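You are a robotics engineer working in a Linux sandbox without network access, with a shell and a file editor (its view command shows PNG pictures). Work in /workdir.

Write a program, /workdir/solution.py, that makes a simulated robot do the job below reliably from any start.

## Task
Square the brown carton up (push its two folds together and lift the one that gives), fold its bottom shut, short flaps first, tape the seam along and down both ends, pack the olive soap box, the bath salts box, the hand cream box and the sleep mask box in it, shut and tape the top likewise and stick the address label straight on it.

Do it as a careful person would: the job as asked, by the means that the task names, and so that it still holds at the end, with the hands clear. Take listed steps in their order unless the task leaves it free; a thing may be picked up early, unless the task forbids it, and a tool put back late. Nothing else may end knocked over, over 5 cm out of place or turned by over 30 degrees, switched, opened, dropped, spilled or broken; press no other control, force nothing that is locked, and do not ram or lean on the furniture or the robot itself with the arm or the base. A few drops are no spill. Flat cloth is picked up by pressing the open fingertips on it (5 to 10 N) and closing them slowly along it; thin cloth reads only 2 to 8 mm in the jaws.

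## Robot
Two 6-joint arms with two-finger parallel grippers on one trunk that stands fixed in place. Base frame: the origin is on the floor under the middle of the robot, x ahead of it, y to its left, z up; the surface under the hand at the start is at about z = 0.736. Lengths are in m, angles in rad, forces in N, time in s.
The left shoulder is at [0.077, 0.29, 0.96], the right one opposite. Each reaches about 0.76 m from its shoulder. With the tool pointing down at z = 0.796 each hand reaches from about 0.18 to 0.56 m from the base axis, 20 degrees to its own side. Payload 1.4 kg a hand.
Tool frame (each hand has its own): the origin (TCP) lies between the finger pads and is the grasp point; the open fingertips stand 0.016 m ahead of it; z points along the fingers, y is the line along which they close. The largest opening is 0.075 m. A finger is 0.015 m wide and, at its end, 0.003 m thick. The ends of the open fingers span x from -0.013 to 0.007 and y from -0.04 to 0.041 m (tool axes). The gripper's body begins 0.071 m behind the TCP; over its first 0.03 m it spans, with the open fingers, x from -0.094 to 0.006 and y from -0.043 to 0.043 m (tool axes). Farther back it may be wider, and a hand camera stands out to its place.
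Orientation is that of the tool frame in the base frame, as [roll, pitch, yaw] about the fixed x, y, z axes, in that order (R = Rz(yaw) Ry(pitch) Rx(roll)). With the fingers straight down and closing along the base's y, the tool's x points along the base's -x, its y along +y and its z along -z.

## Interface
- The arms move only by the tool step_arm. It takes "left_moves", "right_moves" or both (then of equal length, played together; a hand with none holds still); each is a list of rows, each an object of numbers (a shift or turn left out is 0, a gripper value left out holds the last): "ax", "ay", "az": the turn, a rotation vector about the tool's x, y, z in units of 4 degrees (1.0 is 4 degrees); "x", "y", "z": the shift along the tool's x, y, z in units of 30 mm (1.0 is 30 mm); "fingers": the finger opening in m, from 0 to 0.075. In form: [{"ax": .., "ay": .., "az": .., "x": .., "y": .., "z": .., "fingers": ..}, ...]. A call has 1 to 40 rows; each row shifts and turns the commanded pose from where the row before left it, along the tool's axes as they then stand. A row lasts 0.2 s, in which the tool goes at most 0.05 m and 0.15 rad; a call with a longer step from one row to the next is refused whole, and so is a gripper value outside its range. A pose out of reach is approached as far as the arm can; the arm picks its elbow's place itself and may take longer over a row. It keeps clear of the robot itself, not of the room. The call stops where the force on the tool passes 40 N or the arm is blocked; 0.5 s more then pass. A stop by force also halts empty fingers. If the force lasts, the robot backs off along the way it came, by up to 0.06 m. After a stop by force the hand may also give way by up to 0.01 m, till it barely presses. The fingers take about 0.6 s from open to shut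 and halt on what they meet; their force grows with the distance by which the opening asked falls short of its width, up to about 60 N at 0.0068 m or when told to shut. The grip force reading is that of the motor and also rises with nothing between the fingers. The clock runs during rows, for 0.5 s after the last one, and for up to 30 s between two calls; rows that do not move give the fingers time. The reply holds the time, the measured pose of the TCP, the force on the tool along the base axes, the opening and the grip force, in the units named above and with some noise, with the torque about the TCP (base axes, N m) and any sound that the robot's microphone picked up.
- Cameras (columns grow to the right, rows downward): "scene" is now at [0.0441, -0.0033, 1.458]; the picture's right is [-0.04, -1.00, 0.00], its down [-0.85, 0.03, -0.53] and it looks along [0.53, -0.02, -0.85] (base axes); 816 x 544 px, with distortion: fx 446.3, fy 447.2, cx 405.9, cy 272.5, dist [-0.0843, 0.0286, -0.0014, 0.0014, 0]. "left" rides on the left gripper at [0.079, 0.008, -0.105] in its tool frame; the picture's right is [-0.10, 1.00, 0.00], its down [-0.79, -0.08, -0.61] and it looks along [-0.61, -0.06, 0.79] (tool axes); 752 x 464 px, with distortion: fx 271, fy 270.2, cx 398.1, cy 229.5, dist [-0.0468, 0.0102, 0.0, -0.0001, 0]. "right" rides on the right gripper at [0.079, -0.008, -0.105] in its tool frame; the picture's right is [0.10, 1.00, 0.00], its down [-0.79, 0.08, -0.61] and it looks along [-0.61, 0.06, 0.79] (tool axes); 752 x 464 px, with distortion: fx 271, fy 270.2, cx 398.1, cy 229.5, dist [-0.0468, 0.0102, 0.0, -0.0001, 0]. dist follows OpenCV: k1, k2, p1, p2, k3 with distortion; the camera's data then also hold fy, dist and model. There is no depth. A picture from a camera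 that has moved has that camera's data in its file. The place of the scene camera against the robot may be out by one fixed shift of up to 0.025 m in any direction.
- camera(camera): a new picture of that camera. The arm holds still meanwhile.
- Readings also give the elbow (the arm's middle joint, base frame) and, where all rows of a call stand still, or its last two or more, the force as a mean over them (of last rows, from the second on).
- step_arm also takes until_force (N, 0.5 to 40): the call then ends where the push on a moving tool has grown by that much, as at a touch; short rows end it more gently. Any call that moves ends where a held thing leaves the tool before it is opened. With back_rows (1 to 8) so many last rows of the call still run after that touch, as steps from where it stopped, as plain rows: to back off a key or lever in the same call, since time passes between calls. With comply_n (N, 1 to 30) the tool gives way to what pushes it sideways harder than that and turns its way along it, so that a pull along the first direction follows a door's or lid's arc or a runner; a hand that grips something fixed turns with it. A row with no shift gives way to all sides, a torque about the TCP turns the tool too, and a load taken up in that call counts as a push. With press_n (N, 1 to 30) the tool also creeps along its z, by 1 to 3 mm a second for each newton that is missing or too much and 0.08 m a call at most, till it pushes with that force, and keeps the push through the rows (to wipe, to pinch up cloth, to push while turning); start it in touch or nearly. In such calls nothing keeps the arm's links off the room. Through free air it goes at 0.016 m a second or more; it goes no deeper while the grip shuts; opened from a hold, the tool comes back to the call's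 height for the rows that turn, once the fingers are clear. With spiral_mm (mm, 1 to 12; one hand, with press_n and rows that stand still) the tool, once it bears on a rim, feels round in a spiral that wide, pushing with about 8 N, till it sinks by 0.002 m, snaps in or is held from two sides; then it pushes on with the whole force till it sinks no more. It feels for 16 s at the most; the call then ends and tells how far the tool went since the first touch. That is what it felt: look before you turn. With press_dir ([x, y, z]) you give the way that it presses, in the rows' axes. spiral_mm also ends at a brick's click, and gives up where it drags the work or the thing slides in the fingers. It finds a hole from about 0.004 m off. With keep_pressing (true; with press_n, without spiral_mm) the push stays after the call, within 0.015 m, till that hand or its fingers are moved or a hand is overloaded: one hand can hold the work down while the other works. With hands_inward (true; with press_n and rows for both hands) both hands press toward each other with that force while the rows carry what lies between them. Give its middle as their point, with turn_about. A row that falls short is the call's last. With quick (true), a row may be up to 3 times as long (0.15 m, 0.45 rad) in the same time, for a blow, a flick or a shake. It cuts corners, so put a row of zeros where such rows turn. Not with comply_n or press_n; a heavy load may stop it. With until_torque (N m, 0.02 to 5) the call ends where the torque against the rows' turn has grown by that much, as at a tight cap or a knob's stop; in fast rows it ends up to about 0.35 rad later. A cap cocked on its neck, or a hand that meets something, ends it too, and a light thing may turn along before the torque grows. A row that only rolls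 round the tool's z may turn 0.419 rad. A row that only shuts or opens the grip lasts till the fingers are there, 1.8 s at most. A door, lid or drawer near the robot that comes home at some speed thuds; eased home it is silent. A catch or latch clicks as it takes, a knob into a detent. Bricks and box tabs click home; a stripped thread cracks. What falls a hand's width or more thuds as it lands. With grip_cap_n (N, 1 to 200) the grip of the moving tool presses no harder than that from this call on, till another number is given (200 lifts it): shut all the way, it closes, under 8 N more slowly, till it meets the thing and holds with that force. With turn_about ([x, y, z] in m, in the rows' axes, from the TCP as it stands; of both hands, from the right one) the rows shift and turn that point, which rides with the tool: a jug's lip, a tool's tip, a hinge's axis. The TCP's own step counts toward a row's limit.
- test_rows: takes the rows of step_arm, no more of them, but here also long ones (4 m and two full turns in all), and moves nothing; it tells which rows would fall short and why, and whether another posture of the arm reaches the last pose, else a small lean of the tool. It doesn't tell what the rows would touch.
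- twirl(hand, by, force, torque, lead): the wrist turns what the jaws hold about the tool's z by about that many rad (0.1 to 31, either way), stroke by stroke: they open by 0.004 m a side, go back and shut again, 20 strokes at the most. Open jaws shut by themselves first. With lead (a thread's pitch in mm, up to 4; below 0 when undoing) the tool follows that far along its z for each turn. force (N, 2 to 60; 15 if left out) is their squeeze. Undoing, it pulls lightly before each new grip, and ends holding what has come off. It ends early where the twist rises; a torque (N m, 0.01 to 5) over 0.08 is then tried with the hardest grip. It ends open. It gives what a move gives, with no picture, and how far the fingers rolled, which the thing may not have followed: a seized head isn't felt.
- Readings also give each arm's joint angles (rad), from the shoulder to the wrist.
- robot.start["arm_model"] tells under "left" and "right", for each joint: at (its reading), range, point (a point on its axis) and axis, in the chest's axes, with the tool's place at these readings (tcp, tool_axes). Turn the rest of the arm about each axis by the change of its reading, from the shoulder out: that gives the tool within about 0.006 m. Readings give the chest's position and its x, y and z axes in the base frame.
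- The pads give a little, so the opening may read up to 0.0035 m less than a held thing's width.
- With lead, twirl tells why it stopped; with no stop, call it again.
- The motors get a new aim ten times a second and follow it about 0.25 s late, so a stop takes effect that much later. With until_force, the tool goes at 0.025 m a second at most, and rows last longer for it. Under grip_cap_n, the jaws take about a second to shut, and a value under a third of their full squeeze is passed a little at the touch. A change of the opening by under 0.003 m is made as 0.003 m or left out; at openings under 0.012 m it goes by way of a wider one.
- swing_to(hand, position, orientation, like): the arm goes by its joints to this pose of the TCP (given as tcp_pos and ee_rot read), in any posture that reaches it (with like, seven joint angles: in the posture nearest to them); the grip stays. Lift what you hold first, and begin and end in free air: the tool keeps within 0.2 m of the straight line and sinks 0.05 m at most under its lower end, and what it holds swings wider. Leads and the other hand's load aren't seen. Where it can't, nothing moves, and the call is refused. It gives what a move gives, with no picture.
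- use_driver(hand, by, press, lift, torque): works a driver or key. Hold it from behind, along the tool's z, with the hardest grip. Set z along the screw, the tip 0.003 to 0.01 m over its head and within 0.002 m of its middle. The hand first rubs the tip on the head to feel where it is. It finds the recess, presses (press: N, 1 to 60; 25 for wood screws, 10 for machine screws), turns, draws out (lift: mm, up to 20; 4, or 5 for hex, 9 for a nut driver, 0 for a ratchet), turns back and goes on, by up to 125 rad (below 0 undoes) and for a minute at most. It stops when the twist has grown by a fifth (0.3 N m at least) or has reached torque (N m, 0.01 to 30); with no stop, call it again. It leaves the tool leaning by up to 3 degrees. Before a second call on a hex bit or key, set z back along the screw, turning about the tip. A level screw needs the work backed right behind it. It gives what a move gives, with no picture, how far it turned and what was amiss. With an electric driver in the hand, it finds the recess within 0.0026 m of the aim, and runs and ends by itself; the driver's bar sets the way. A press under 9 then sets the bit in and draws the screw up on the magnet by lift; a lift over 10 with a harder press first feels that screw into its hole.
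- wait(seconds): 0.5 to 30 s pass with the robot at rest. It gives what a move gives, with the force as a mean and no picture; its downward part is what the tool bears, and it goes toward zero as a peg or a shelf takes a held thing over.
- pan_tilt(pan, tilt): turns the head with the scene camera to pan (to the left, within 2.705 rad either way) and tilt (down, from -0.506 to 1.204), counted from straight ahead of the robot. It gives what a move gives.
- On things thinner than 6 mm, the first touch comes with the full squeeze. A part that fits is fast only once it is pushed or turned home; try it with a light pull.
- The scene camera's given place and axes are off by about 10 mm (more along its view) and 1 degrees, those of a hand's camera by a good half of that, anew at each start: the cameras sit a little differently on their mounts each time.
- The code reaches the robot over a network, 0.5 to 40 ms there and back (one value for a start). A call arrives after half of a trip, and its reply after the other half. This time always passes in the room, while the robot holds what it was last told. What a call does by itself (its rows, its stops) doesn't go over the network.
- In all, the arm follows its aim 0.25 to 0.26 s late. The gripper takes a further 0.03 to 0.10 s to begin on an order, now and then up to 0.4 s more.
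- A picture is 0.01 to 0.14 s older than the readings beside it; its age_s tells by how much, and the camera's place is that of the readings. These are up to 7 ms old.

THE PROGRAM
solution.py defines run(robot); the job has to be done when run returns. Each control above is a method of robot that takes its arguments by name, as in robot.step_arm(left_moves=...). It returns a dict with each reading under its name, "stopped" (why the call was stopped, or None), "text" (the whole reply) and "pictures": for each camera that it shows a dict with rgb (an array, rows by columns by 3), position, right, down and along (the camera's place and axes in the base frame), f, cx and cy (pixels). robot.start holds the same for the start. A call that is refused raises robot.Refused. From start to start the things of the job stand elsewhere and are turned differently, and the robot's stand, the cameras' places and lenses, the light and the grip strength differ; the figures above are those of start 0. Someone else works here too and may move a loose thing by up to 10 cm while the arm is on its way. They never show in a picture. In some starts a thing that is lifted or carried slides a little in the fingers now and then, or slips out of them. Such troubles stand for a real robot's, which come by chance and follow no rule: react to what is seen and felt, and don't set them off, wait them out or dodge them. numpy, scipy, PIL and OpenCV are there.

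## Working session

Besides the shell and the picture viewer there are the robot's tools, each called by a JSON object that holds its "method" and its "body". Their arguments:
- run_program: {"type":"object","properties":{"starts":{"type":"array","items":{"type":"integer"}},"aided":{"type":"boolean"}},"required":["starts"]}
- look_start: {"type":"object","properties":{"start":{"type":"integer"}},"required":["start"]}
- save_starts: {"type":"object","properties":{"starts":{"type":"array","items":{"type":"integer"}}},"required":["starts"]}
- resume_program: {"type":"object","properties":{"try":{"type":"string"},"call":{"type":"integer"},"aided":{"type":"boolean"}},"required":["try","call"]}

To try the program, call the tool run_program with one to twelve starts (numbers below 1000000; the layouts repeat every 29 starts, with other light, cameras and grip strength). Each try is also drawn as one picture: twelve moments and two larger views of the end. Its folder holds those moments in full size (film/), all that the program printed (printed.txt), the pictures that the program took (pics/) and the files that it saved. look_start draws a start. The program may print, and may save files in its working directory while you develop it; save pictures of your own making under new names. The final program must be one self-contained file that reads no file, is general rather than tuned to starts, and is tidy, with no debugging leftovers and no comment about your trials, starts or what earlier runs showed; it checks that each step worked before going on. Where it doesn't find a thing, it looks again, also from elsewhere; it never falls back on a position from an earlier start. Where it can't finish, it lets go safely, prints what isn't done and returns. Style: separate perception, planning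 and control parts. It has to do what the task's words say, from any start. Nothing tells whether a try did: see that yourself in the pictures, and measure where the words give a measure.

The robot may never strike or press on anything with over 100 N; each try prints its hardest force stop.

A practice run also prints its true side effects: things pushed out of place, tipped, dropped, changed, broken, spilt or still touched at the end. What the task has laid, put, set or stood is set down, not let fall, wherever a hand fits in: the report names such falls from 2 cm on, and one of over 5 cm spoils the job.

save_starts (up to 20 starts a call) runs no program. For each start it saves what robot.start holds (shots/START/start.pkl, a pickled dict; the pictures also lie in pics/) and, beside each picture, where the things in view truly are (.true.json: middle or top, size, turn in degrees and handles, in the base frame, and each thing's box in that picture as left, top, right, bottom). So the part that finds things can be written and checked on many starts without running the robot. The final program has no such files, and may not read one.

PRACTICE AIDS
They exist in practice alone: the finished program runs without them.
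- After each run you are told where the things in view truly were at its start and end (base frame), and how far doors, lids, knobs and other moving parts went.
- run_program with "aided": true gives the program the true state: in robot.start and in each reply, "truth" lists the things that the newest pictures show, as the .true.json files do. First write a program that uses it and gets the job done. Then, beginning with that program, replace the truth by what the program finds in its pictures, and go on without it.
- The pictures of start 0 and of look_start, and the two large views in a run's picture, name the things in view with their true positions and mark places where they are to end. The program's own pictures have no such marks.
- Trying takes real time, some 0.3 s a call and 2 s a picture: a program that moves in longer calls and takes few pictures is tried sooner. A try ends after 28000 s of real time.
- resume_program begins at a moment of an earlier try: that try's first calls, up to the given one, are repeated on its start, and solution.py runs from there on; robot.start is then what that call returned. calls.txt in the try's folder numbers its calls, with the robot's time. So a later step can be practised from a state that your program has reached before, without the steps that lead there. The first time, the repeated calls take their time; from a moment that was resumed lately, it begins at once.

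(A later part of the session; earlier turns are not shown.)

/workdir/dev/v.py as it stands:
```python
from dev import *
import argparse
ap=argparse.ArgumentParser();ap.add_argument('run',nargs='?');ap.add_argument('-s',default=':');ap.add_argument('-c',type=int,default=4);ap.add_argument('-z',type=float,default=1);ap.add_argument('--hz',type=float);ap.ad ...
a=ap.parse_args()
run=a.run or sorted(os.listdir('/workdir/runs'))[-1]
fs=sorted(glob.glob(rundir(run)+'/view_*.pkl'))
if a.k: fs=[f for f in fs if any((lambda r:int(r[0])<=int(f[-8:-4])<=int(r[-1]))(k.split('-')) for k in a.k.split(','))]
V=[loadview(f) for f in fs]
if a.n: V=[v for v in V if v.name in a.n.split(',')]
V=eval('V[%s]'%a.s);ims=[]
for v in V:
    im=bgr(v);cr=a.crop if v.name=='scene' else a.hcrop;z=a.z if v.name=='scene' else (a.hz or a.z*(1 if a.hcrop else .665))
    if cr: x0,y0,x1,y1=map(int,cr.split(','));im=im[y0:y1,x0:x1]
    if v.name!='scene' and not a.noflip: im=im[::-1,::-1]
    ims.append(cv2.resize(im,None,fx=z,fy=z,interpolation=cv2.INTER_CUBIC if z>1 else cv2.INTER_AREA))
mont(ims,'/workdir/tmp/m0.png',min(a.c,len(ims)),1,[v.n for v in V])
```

```bash
cd /workdir; for s in 14 0 2 24; do echo == $s; grep -h "open_up\|slide" runs/062_start$s/trace.txt | sed 's/ \[[-0-9 ]*\]$//; s/ w0.[0-9]//g; s/ w-0.[0-9]//g' | awk -v s=$s '{n=substr($1,2)+0} (s!=24&&n>=62&&n<=72)||(s==24&&((n>=79&&n<=87)||n>=100))'; done
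```

```text
== 14
#62 open_up:79 l lag[1 0 0] P[0 0 1] r lag[3 -1 2] P[0 0 0] C[412 -214 747] y-92 z[-1. 0.04 0. ] th2
#63 open_up:79 r lag[-2 0 -2] P[0 0 1] C[412 -215 747] y-92 z[-1. 0.04 0. ] th2
#64 open_up:79 r lag[-2 1 -1] P[0 0 1] C[412 -215 747] y-92 z[-1. 0.04 0. ] th2
#65 open_up:80 l lag[-2 1 -1] P[0 0 0] r lag[-1 0 1] P[0 0 0] C[412 -215 747] y-92 z[-1. 0.04 0. ] th2
#66 open_up:81 l lag[-1 -5 0] P[0 -7 -3] r lag[-2 5 2] P[1 7 -1] C[412 -214 747] y-92 z[-1. 0.04 0. ] th2
#67 open_up:87 l lag[-1 -5 0] P[0 -9 -2] r lag[0 6 1] P[0 9 -1] C[413 -213 757] y-92 z[-1. 0.04 0. ] th2
#68 open_up:87 l lag[-1 -7 0] P[-1 -31 -3] r lag[-2 11 6] P[0 28 -6] C[412 -212 760] y-92 z[-1. 0.04 0. ] th11
#69 open_up:87 l lag[-1 -6 0] P[-1 -26 -3] r lag[-6 10 4] P[2 26 -6] C[410 -209 770] y-93 z[-1. 0.05 -0. ] th18
#70 open_up:87 l lag[-1 -5 0] P[0 -9 -2] r lag[-2 5 -1] P[0 9 -1] C[413 -206 780] y-92 z[-1. 0.04 -0. ] th26
#71 open_up:87 l lag[-1 -5 0] P[0 -3 -2] r lag[0 0 -3] P[0 3 1] C[413 -197 797] y-92 z[-1. 0.04 0. ] th38
#72 open_up:87 l lag[-1 -5 0] P[1 -2 -2] r lag[-1 1 -1] P[0 2 0] C[414 -176 815] y-92 z[-1. 0.04 -0. ] th60
== 0
#62 open_up:79 l lag[1 -1 1] P[0 0 1] r lag[2 1 3] P[0 0 1] C[413 -247 743] y-104 z[-0.97 0.24 0. ] th2
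#63 open_up:79 l lag[0 0 -2] P[0 0 1] r lag[-1 0 -1] P[0 0 1] C[413 -247 743] y-104 z[-0.97 0.24 -0. ] th2
#64 open_up:79 l lag[0 1 -2] P[0 1 1] r lag[-1 2 -2] P[0 0 2] C[413 -247 743] y-104 z[-0.97 0.24 -0. ] th2
#65 open_up:80 l lag[-1 2 2] P[0 0 -1] r lag[-1 1 2] P[0 0 0] C[413 -247 743] y-104 z[-0.97 0.24 -0. ] th2
#66 open_up:81 l lag[-4 -2 2] P[-1 -7 -4] r lag[-1 9 2] P[1 6 -1] C[413 -244 743] y-104 z[-0.97 0.24 -0. ] th2
#67 open_up:87 l lag[-4 -2 2] P[-2 -9 -3] r lag[0 9 1] P[1 8 0] C[414 -244 752] y-104 z[-0.97 0.24 -0.01] th2
#68 open_up:87 l lag[-5 -7 3] P[-7 -29 -5] r lag[1 11 4] P[5 26 -4] C[414 -243 753] y-104 z[-0.97 0.24 0. ] th2
#69 open_up:87 l lag[-5 -5 2] P[-6 -26 -4] r lag[-1 8 1] P[6 25 -4] C[414 -243 763] y-104 z[-0.97 0.24 -0. ] th2
#70 open_up:87 l lag[-4 -2 2] P[-2 -9 -3] r lag[0 -1 1] P[2 9 -2] C[416 -241 776] y-104 z[-0.97 0.23 -0.01] th2
#71 open_up:87 l lag[-3 -1 2] P[0 -4 -3] r lag[-1 -16 0] P[2 6 -1] C[417 -238 793] y-103 z[-0.97 0.23 -0.01] th2
#72 open_up:87 l lag[-3 -1 2] P[0 -3 -3] r lag[3 -45 5] P[3 10 -5] C[424 -232 813] y-102 z[-0.98 0.19 -0.02] th2
== 2
#62 open_up:79 l lag[-3 0 -1] P[0 0 1] r lag[1 -1 1] P[0 0 1] C[524 -197 747] y-97 z[-0.99 0.12 -0. ] th2
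#63 open_up:79 l lag[1 1 2] P[0 0 1] C[524 -197 747] y-97 z[-0.99 0.12 -0. ] th2
#64 open_up:79 l lag[0 -1 1] P[0 0 1] C[524 -197 747] y-97 z[-0.99 0.12 -0. ] th2
#65 open_up:80 l lag[-1 1 -3] P[0 0 0] r lag[-2 -1 1] P[0 0 0] C[524 -197 747] y-97 z[-0.99 0.12 -0. ] th2
#66 open_up:81 l lag[-2 -3 -2] P[-1 -7 -3] r lag[-1 8 1] P[1 6 0] C[525 -192 747] y-97 z[-0.99 0.12 -0. ] th2
#67 open_up:87 l lag[-2 -4 -2] P[-1 -9 -2] r lag[-1 9 1] P[1 8 0] C[524 -192 756] y-97 z[-0.99 0.12 0. ] th2
#68 open_up:87 l lag[-3 2 0] P[-2 -30 -7] r lag[2 3 6] P[2 25 -5] C[524 -197 747] y-97 z[-0.99 0.12 0. ] th2
== 24
#79 slide:47 l lag[2 -3 2] P[0 0 0] r lag[1 -1 5] P[0 0 0] C[477 -133 745] y-90 z[-1. 0. 0.] th2
#80 slide:47 l lag[2 -3 1] P[0 1 -4] r lag[1 -1 6] P[0 0 -5] C[477 -133 745] y-90 z[-1. 0. -0.] th2
#81 slide:47 l lag[13 -1 1] P[-2 0 -4] r lag[13 2 6] P[-2 0 -3] C[476 -134 744] y-90 z[-1. 0.01 0. ] th2
#82 slide:47 l lag[14 0 1] P[-2 0 -4] r lag[13 2 6] P[-2 -1 -3] C[464 -136 745] y-91 z[-1. 0.01 -0. ] th2
#83 slide:47 l lag[15 0 1] P[-2 0 -4] r lag[13 2 5] P[-2 -1 -3] C[453 -138 745] y-91 z[-1. 0.02 -0. ] th2
#84 slide:47 l lag[16 0 1] P[-1 -1 -4] r lag[11 2 5] P[-2 -1 -3] C[442 -140 745] y-92 z[-1. 0.03 -0. ] th2
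#85 slide:47 l lag[16 0 2] P[-2 -1 -4] r lag[13 2 4] P[-2 -1 -2] C[431 -142 744] y-91 z[-1. 0.03 0. ] th2
#86 slide:47 l lag[10 -4 2] P[-1 0 1] r lag[9 1 4] P[-2 -1 2] C[429 -143 745] y-92 z[-1. 0.03 -0. ] th2
#87 slide:47 l lag[4 0 0] P[-1 0 0] r lag[1 0 3] P[0 0 1] C[429 -143 745] y-92 z[-1. 0.03 -0. ] th2
#100 open_up:79 l lag[1 2 2] P[0 0 1] r lag[4 -2 4] P[0 0 1] C[429 -143 744] y-92 z[-1. 0.03 0. ] th2
#101 open_up:79 l lag[-1 -1 -1] P[0 1 1] r lag[-2 1 -1] P[0 0 1] C[429 -143 744] y-92 z[-1. 0.03 0. ] th2
#102 open_up:79 r lag[-1 2 -4] P[0 -1 3] C[429 -143 744] y-92 z[-1. 0.03 0. ] th2
#103 open_up:80 l lag[-4 1 0] P[0 1 0] r lag[0 1 3] P[0 0 -1] C[429 -143 744] y-92 z[-1. 0.03 0. ] th2
#104 open_up:81 l lag[-3 -5 0] P[0 -7 -3] r lag[-1 4 3] P[1 7 -1] C[429 -142 745] y-92 z[-1. 0.03 -0. ] th2
#105 open_up:87 l lag[-3 -5 0] P[0 -9 -2] r lag[5 4 2] P[0 9 0] C[433 -141 754] y-91 z[-1. 0.01 -0. ] th2
#106 open_up:87 l lag[-4 2 -1] P[0 -31 -6] r lag[11 -7 6] P[-1 25 -5] C[435 -143 744] y-90 z[-1. 0. 0.] th2
```

```bash
cd /workdir && python3 dev/v.py 062_start14 -k 78-80,89-91,240-242 -c 3
```

```text
(no output)
```

View /workdir/tmp/m0.png

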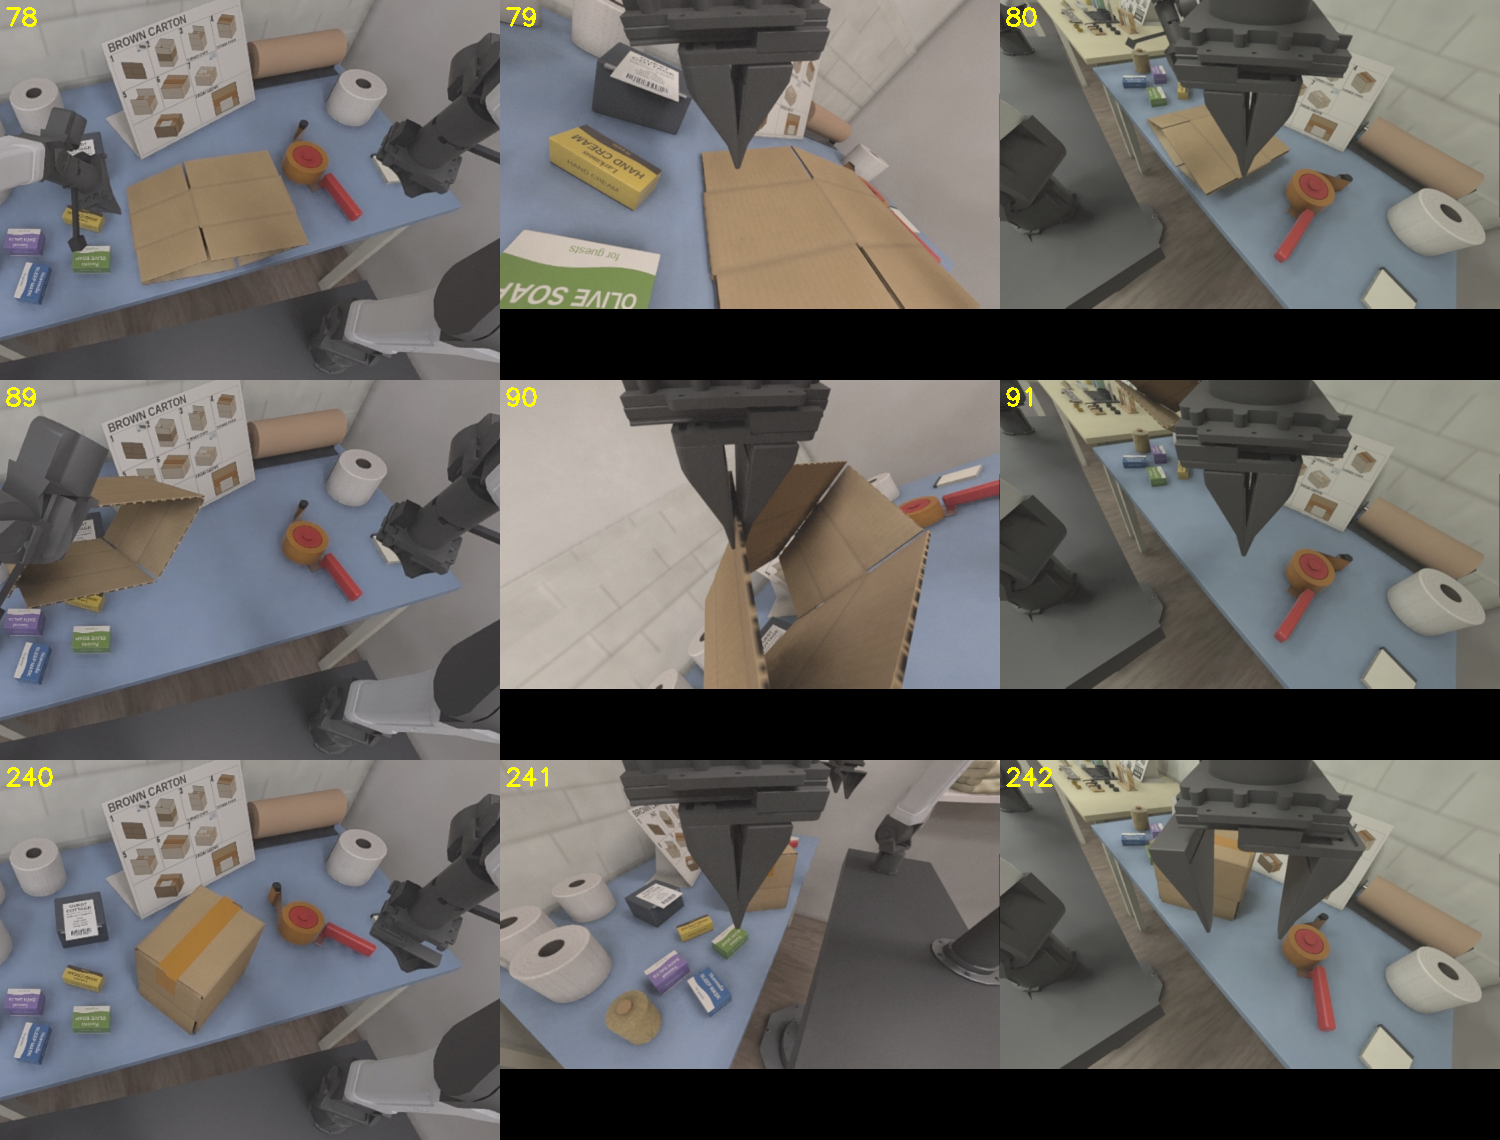

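```bash
cd /workdir && wc -l src/* dev/*.py && cat src/00_base.py src/05_things.py
```

```text
   324 src/00_base.py
   111 src/05_things.py
   230 src/10_control.py
   161 src/20_pictures.py
   139 src/30_calib.py
   164 src/35_outlines.py
    38 src/45_senses.py
   115 src/50_plan.py
   174 src/55_rehearse.py
   534 src/60_moves.py
    66 src/70_perform.py
   162 src/80_job.py
    87 dev/aid.py
     3 dev/build.py
    22 dev/collect.py
    21 dev/data.py
    80 dev/dev.py
    42 dev/dry.py
    24 dev/feas.py
    82 dev/flatfit.py
    34 dev/ident.py
   149 dev/lib.py
     8 dev/sub.py
    16 dev/v.py
    22 dev/view.py
    11 dev/vis.py
    16 dev/wmap.py
  2835 total
"""Make up a flat carton, pack four boxes in it, tape it and label it, with two arms.

The parts, in order: geometry and the robot's model, control, perception, planning, the job.
Poses are (position, rotation matrix) in the base frame; lengths are in m and angles in rad.
"""
import itertools
from collections import Counter, namedtuple
from contextlib import suppress
from functools import partial

import cv2
import numpy as np
from scipy import ndimage
from scipy.optimize import least_squares
from scipy.spatial import ConvexHull
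from scipy.spatial.distance import cdist
from scipy.spatial.transform import Rotation

# ======================================================================================
# Geometry
# ======================================================================================

rad, deg, norm = np.radians, np.degrees, np.linalg.norm
X, Y, UP = np.eye(3)


def vec(*values):
    return np.array(values, float)


def unit(v):
    return np.asarray(v, float) / norm(v)


def level(v):
    """The horizontal direction of a vector."""
    return unit([v[0], v[1], 0.0])


def cross(a, b):
    return vec(a[1] * b[2] - a[2] * b[1], a[2] * b[0] - a[0] * b[2], a[0] * b[1] - a[1] * b[0])


def heading(v):
    return np.arctan2(v[1], v[0])


def wrap(angle, period=2 * np.pi):
    return (angle + period / 2) % period - period / 2


def rot_x(a):
    c, s = np.cos(a), np.sin(a)
    return np.array([[1, 0, 0], [0, c, -s], [0, s, c]])


def rot_y(a):
    c, s = np.cos(a), np.sin(a)
    return np.array([[c, 0, s], [0, 1, 0], [-s, 0, c]])


def rot_z(a):
    c, s = np.cos(a), np.sin(a)
    return np.array([[c, -s, 0], [s, c, 0], [0, 0, 1]])


def turn(v):
    """The rotation matrix of a rotation vector."""
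    return cv2.Rodrigues(np.asarray(v, float))[0]


def turn_of(R):
    """The rotation vector of a rotation matrix."""
    return Rotation.from_matrix(R).as_rotvec()


def compose(a, b):
    return a[0] + a[1] @ b[0], a[1] @ b[1]


def invert(a):
    return -a[1].T @ a[0], a[1].T


def place(pose, points):
    """Points given in a pose's frame, in the outer frame."""
    return pose[0] + np.asarray(points, float) @ pose[1].T


def local(pose, points):
    """Points given in the outer frame, in a pose's frame."""
    return (np.asarray(points, float) - pose[0]) @ pose[1]


def shifted(pose, by):
    return (pose[0] + by,) + pose[1:]


def above(pose, height):
    return pose[0] + height * UP, pose[1]


def backed(pose, distance):
    """A tool pose drawn back along the fingers."""
    return pose[0] - distance * pose[1][:, 2], pose[1]


def swung(pose, pivot, rotation):
    """The pose turned about a point by a rotation vector."""
    Q = turn(rotation)
    return pivot + Q @ (pose[0] - pivot), Q @ pose[1]


def pushing(pose, force):
    """A pose in which the tool also pushes with a force."""
    return pose[0], pose[1], np.asarray(force, float)


def push_of(pose):
    return pose[2] if len(pose) > 2 else np.zeros(3)


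def blend(a, b, t):
    return a[0] + (b[0] - a[0]) * t, a[1] @ turn(turn_of(a[1].T @ b[1]) * t), push_of(a) + (push_of(b) - push_of(a)) * t


def apart(a, b):
    """Distance and angle between two poses."""
    return norm(a[0] - b[0]), np.arccos(np.clip((np.sum(a[1] * b[1]) - 1) / 2, -1, 1))


def search(ease, start, spread, enough=0.012, rounds=40, tries=3):
    """Numbers near `start` for which ease(numbers) is as large as can be, up to `enough`; and that ease.

    An evolution strategy that learns its spread, begun anew and wider if it ends short."""
    start, spread = np.array(start, float), np.array(spread, float)
    count, rng = len(start), np.random.default_rng(0)
    weights = unit(np.log(count + 4.5) - np.log(np.arange(1, count + 5))) ** 2

    def rated(z):
        value = ease(start + z * spread)
        return min(value, enough) - 0.001 * z @ z / count, value, z

    best = rated(np.zeros(count))
    for attempt in range(tries):
        middle, covariance = rng.normal(0, attempt / 2, count), np.eye(count) * (1 + attempt)
        for done in range(rounds):
            if best[1] >= enough and (done > 5 or not best[2].any()):
                break
            brood = sorted(map(rated, rng.multivariate_normal(middle, covariance, 2 * len(weights))), key=lambda r: -r[0])
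            best = max(best, brood[0], key=lambda r: r[0])
            steps = np.array([z for _, _, z in brood[:len(weights)]]) - middle
            middle, covariance = middle + weights @ steps, 0.8 * covariance + 0.2 * (steps.T * weights) @ steps
        if best[1] > enough / 3:
            break
    return start + best[2] * spread, best[1]


# ======================================================================================
# The robot's model
# ======================================================================================

HANDS = ("left", "right")
SIDE = {"left": 1, "right": -1}
OTHER = {"left": "right", "right": "left"}
DOWN = np.diag([-1.0, 1.0, -1.0])
OPEN = 0.075
TIP = vec(0.0, 0.0, 0.016)                    # end of the fingers, tool frame
JOINT_MIN = vec(-2.58, -1.535, 0.035, -1.535, 0.035, -2.059)
JOINT_MAX = vec(2.58, 2.059, 3.054, 1.535, 3.106, 2.059)
UPPER_ARM, FOREARM, WRIST_LINK = 0.264, vec(0.245, 0.0, 0.06), 0.074
WRIST_TO_TCP = vec(0.044, 0.0, 0.1663)
STIFFNESS = vec(80.0, 80.0, 80.0, 10.0, 10.0, 10.0)   # of the motors, N m per rad
FLEX = vec(1.2, 1.2, 1.2, 9.0, 8.0, 8.0) * 1e-3   # sag that the motors miss, rad per N m of the arm's weight
GIVE = 0.5 * FLEX                                 # the same for loads on the tool


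# Balls (x, y, z, radius) that cover one finger, from its inner face outward, and the rest of the hand.
FINGER_BALLS = np.array([(0.001, 0.001, 0.012, 0.004), (-0.004, 0.003, 0.002, 0.005)]
                        + [(x, 0.006, -0.012, 0.0065) for x in (-0.002, -0.018)]
                        + [(x, 0.01, -0.03, 0.0105) for x in (-0.006, -0.023, -0.04)]
                        + [(x, 0.018, -0.057, 0.0165) for x in (-0.011, -0.042, -0.073)])
HAND_BALLS = np.array([(x, y, -0.086, 0.017) for x in (-0.079, -0.056, -0.032, -0.009) for y in (-0.029, 0.0, 0.029)]
                      + [(x, 0.0, -0.123, 0.01) for x in (0.0, 0.02, 0.04, 0.06)] + [(0.089, 0.0, -0.121, 0.02)]
                      + [(-0.044, 0.0, z, 0.031) for z in (-0.115, -0.14, -0.166)])
FOREARM_BALLS = np.array([(x, 0.0, 0.06, 0.038) for x in (0.245, 0.205, 0.165)]
                         + [(0.125, 0.0, 0.053, 0.04), (0.085, 0.0, 0.046, 0.046), (0.04, 0.0, 0.04, 0.055), (0.0, 0.0, 0.0, 0.05)])


# What a hand holds, in its tool frame: balls that cover it, its weight and where that acts, and its working point.
Load = namedtuple("Load", "balls weight centre point", defaults=(np.zeros((0, 4)), 0.0, TIP, TIP))


def hand_balls(width):
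    finger = FINGER_BALLS + (0.0, width / 2, 0.0, 0.0)
    return np.vstack([finger, finger * (1, -1, 1, 1), HAND_BALLS])


class Arm:
    """The links of one arm, with its shoulder shifted from the nominal place."""

    def __init__(self, hand, shift=(0.0, 0.0, 0.0)):
        self.side = SIDE[hand]
        self.shoulder = vec(0.06, 0.3 * self.side, 0.96) + shift

    def chain(self, q):
        """Tool pose, and a point and the axis of each joint."""
        s = self.side
        R1 = rot_z(-s * q[0])
        p2 = self.shoulder + 0.02 * R1[:, 0]
        p3 = p2 + R1 @ vec(np.sin(q[1]), 0, np.cos(q[1])) * UPPER_ARM
        p4 = p3 + R1 @ rot_y(q[1] + q[2] - np.pi / 2) @ FOREARM
        R4 = R1 @ rot_y(q[1] + q[2] + q[3] - np.pi)
        p5 = p4 - WRIST_LINK * R4[:, 2]
        R5 = R4 @ rot_x(s * (q[4] - np.pi / 2))
        R = R5 @ rot_z(s * q[5]) @ DOWN
        points = np.array([self.shoulder, p2, p3, p4, p5, p5])
        axes = np.array([-s * UP, R1[:, 1], R1[:, 1], R1[:, 1], s * R4[:, 0], s * R5[:, 2]])
        return (p5 + R @ WRIST_TO_TCP, R), points, axes

    def forward(self, q):
        return self.chain(q)[0]

    def inverse(self, pose):
        """Joint angles for a tool pose, and by how far the arm is too short (it is stretched then)."""
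        s = self.side
        w = pose[0] - pose[1] @ WRIST_TO_TCP - self.shoulder
        yaw = heading(w)
        R = rot_z(-yaw) @ pose[1]
        pitch = np.arctan2(R[0, 2], R[2, 2])
        r = np.hypot(w[0], w[1]) - 0.02 - WRIST_LINK * np.sin(pitch)
        z = w[2] - WRIST_LINK * np.cos(pitch)
        fore, d = norm(FOREARM), max(np.hypot(r, z), 1e-6)
        c = (d * d + UPPER_ARM ** 2 - fore ** 2) / (2 * d * UPPER_ARM)
        q2 = np.arctan2(r, z) - np.arccos(min(max(c, -1), 1))
        q3 = np.arctan2(r - UPPER_ARM * np.sin(q2), z - UPPER_ARM * np.cos(q2)) + np.arctan2(FOREARM[2], FOREARM[0]) - q2
        M = rot_y(pitch - np.pi).T @ R @ DOWN
        q = vec(-s * yaw, q2, q3 % (2 * np.pi), wrap(pitch - q2 - q3),
                np.pi / 2 + s * np.arctan2(-M[1, 2], M[2, 2]), s * np.arctan2(-M[0, 1], M[0, 0]))
        return q, d - UPPER_ARM - fore

    def joints(self, pose):
        return self.inverse(pose)[0]

    def jacobian(self, q, at):
        """How a point of the tool moves with each joint, 3 by 6."""
        pose, points, axes = self.chain(q)
        return cross(axes.T, (place(pose, at) - points).T)

    def balls(self, q, width, load=Load()):
        """Centres and radii of balls that cover the load, the fingers, the hand and the arm, in that order."""
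        pose, points, axes = self.chain(q)
        p2, p3, p4, p5 = points[1:5]
        hand, wrist = np.vstack([load.balls, hand_balls(width)]), self.side * axes[4]
        forearm = (p3, rot_z(-self.side * q[0]) @ rot_y(q[1] + q[2] - np.pi / 2))
        centres = [place(pose, hand[:, :3]), p5 + 0.055 * wrist, p5 + 0.025 * wrist, (p4 + p5) / 2 + 0.03 * wrist,
                   place(forearm, FOREARM_BALLS[:, :3]), p3 + np.outer((0.2, 0.4, 0.6, 0.8), p2 - p3)]
        return np.vstack(centres), np.r_[hand[:, 3], 0.037, 0.033, 0.033, FOREARM_BALLS[:, 3], [0.042] * 4]

    def gravity_torques(self, q):
        (_, R), points, axes = self.chain(q)
        p2, p3, p4, p5 = points[1:5]
        centres = np.array([p2, (p2 + p3) / 2, (p3 + p4) / 2, 0.3 * p4 + 0.7 * p5, p5 + 0.03 * R[:, 2], p5 + 0.085 * R[:, 2]])
        weights = 9.81 * vec(0.0, 1.24, 0.85, 0.46, 0.35, 0.51)
        arms = np.cumsum((weights[:, None] * centres)[::-1], 0)[::-1] - np.cumsum(weights[::-1])[::-1, None] * points
        return arms[:, 0] * axes[:, 1] - arms[:, 1] * axes[:, 0]


NOMINAL = {hand: Arm(hand) for hand in HANDS}


class TrueArm(Arm):
    """An arm as it really is: its joints are off from their readings and give under its weight."""

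    def __init__(self, hand, shift=(0.0, 0.0, 0.0), offset=(0.0,) * 6):
        super().__init__(hand, shift)
        self.offset = np.array(offset)

    def from_reading(self, q):
        return q + self.offset + FLEX * self.gravity_torques(q)

    def to_reading(self, q):
        return q - self.offset - FLEX * self.gravity_torques(q)

    def strain(self, q, load, force):
        """How far the commands must lie beyond these joint angles to carry a load and push with a force."""
        torques = self.jacobian(q, load.point).T @ force
        if load.weight:
            torques += load.weight * self.jacobian(q, load.centre)[2]
        return torques * (1 / STIFFNESS + GIVE)

    def margins(self, q, short):
        """How far each joint is from its limits and the arm from being stretched, in rad; below 0 is beyond."""
        return np.append(np.minimum(q - self.offset - JOINT_MIN, JOINT_MAX - q + self.offset), -12.0 * (short + 0.002))

    def slack(self, pose):
        return self.margins(*self.inverse(pose)).min()


def tool(yaw=0.0, pitch=0.0, roll=0.0):
    """Tool rotation from degrees: pitch 0 points down and 90 level, toward the heading yaw."""
    return rot_z(rad(yaw)) @ rot_y(-rad(pitch)) @ DOWN @ rot_z(rad(roll))


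def pointing(z, y):
    """The tool rotation with the fingers along z that closes as nearly along y as it can."""
    z = unit(z)
    x = unit(cross(y, z))
    return np.column_stack([x, cross(z, x), z])


def holding(point, R, at=TIP):
    """The tool pose with rotation R that brings its own point `at` to a point."""
    return np.asarray(point, float) - R @ at, R


class Unfinished(Exception):
    """A step cannot be done; the text says why."""


def found(thing, name):
    if thing is None:
        raise Unfinished("the %s is not to be seen" % name)
    return thing


# ======================================================================================
# The things' models
# ======================================================================================

LONG, SHORT, BOARD = 0.22, 0.16, 0.004        # the carton's inner length and width, its board
FLAP = 0.081
LONG_HINGE, SHORT_HINGE = 0.0505, 0.0465      # from the middle of the walls to the flaps' creases
INSET = 0.003                                 # of a flap's side from its wall's corner
NEAR, RIGHT, FAR, LEFT = range(4)             # the walls of the standing carton
ENDS, SIDES = (LEFT, RIGHT), (NEAR, FAR)
END_WALL, SIDE_WALL = dict(zip(HANDS, ENDS)), dict(zip(HANDS, SIDES))
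UPPER, LOWER = range(2)
SQUARE = np.pi / 2
FLAT_HALF = vec((LONG + SHORT) / 2, LONG_HINGE + FLAP, 0.007)
END, TOP = LONG / 2 + BOARD, LONG_HINGE + BOARD / 2   # the outer faces of the shut carton, from its middle


class Carton:
    """Four hinged walls round the z axis, the long ones along x, with a flap at either end of each.

    `angle` is that of the near left corner. A flap is at 0 in line with its wall and at SQUARE when shut."""

    def __init__(self, pose, angle=SQUARE, flaps=None):
        self.pose, self.angle, self._walls, self._panels = pose, angle, {}, None
        self.flaps = np.zeros((2, 4)) if flaps is None else np.array(flaps, float)

    def wall(self, wall):
        """A wall's frame: in the middle of its board, x along it, y inward and z along the carton's axis."""
        if wall not in self._walls:
            slant = vec(np.cos(self.angle), np.sin(self.angle), 0.0)
            middle = (-SHORT * slant, LONG * X, SHORT * slant, -LONG * X)[wall] / 2
            R = rot_z(np.pi * (wall // 2) + self.angle * (wall % 2))
            self._walls[wall] = compose(self.pose, (middle - BOARD / 2 * R[:, 1], R))
        return self._walls[wall]

    def flap(self, wall, end=UPPER, angle=None):
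        """A flap's frame: in the middle of its crease, x along that, y inward and z to its free edge."""
        angle = self.flaps[end, wall] if angle is None else angle
        R = rot_y(np.pi * end)
        return compose(self.wall(wall), ((LONG_HINGE, SHORT_HINGE)[wall % 2] * R[:, 2], R @ rot_x(-angle)))

    def panels(self, but=()):
        """The walls, the upper flaps and the lower flaps, as boxes: pose and half sizes. `but` leaves out upper flaps."""
        if not self._panels:
            halves = [vec((LONG, SHORT)[wall % 2] / 2, BOARD / 2, (LONG_HINGE, SHORT_HINGE)[wall % 2]) for wall in range(4)]
            self._panels = [(self.wall(wall), halves[wall]) for wall in range(4)] + [
                (backed(self.flap(wall, end), -FLAP / 2), vec(halves[wall][0] - INSET, BOARD / 2, FLAP / 2))
                for end in (UPPER, LOWER) for wall in range(4)]
        return [panel for index, panel in enumerate(self._panels) if index - 4 not in but]

    def bounds(self):
        """The box round it all."""
        points = local(self.pose, np.vstack([corners(panel) for panel in self.panels()]))
        return (place(self.pose, (points.max(0) + points.min(0)) / 2), self.pose[1]), np.ptp(points, axis=0) / 2

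    def at(self, pose):
        return Carton(pose, self.angle, self.flaps)

    def moved(self, source, target):
        """The carton moved so that a frame that is fixed to it comes from one pose to another."""
        return self.at(compose(target, compose(invert(source), self.pose)))

    def folded(self, walls, degrees):
        """The carton with some upper flaps at other angles."""
        flaps = self.flaps.copy()
        flaps[UPPER, list(walls)] = rad(degrees)
        return Carton(self.pose, self.angle, flaps)

    def inverted(self):
        """The same carton, described with its other end as the upper one."""
        return Carton((self.pose[0], self.pose[1] @ rot_x(np.pi)), np.pi - self.angle, self.flaps[::-1, [FAR, RIGHT, NEAR, LEFT]])


def lying(flat, angle):
    """The carton opened by an angle from flat, still on the same long wall."""
    return Carton(compose(flat, (vec(np.cos(angle) - 1, 0.0, np.sin(angle)) * SHORT / 2 + BOARD * UP, rot_x(SQUARE))), angle)


CORNERS = np.array(list(itertools.product((-1.0, 1.0), repeat=3)))
GOODS = ("olive soap box", "bath salts box", "hand cream box", "sleep mask box")
LABEL_HALF = vec(0.057, 0.038, 0.0)           # x along the label, from its free end to its feeder
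FEEDER = (vec(0.026, 0.0, -0.0375), np.eye(3)), vec(0.059, 0.06, 0.0375)


def corners(box):
    return place(box[0], CORNERS * box[1])


def within_frame(pose, boxes):
    """Boxes given in a pose's frame, in the outer frame."""
    return [(compose(pose, own), half) for own, half in boxes]


def drum(x, y, radius, *heights):
    angles = np.linspace(0, 2 * np.pi, 16, endpoint=False)
    return np.array([(x + radius * np.cos(a), y + radius * np.sin(a), z) for z in heights for a in angles])


# The tape gun: x from its handle to its roller, z along the roll's axis and up when it lies on its plate.
GUN_HEIGHT, GUN_WEIGHT = 0.029, 4.3
ROLL, ROLLER, GUN_CENTRE = vec(0.04, 0.01, 0.0), vec(0.141, -0.05, 0.0), vec(0.026, 0.0, -0.01)
HANDLE = (vec(-0.09, -0.018, 0.0), np.eye(3)), vec(0.063, 0.011, 0.015)
GUN_BOXES = [HANDLE, ((ROLL, np.eye(3)), vec(0.048, 0.048, 0.029)), ((vec(0.115, -0.035, 0.0), rot_z(-0.5)), vec(0.042, 0.018, 0.029))]
GUN_ROOM = (vec(0.0, -0.02, 0.0), np.eye(3)), vec(0.16, 0.085, GUN_HEIGHT)
GUN_BALLS = np.array([(x, -0.018, 0.0, 0.018) for x in (-0.14, -0.115, -0.09, -0.04)]
                     + [(0.04 + 0.028 * np.cos(a), 0.01 + 0.028 * np.sin(a), 0.0, 0.029) for a in np.arange(6) * np.pi / 3]
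                     + [(x, y, z, 0.015) for x, y in ((0.141, -0.05), (0.11, -0.033)) for z in (-0.014, 0.014)])
GUN_FEET = drum(0.03, 0.0, 0.05, 0.0)[::4]
GUN_PARTS = [corners(HANDLE), drum(0.04, 0.01, 0.0527, -0.024, 0.024), drum(0.04, 0.01, 0.036, 0.024)]
```

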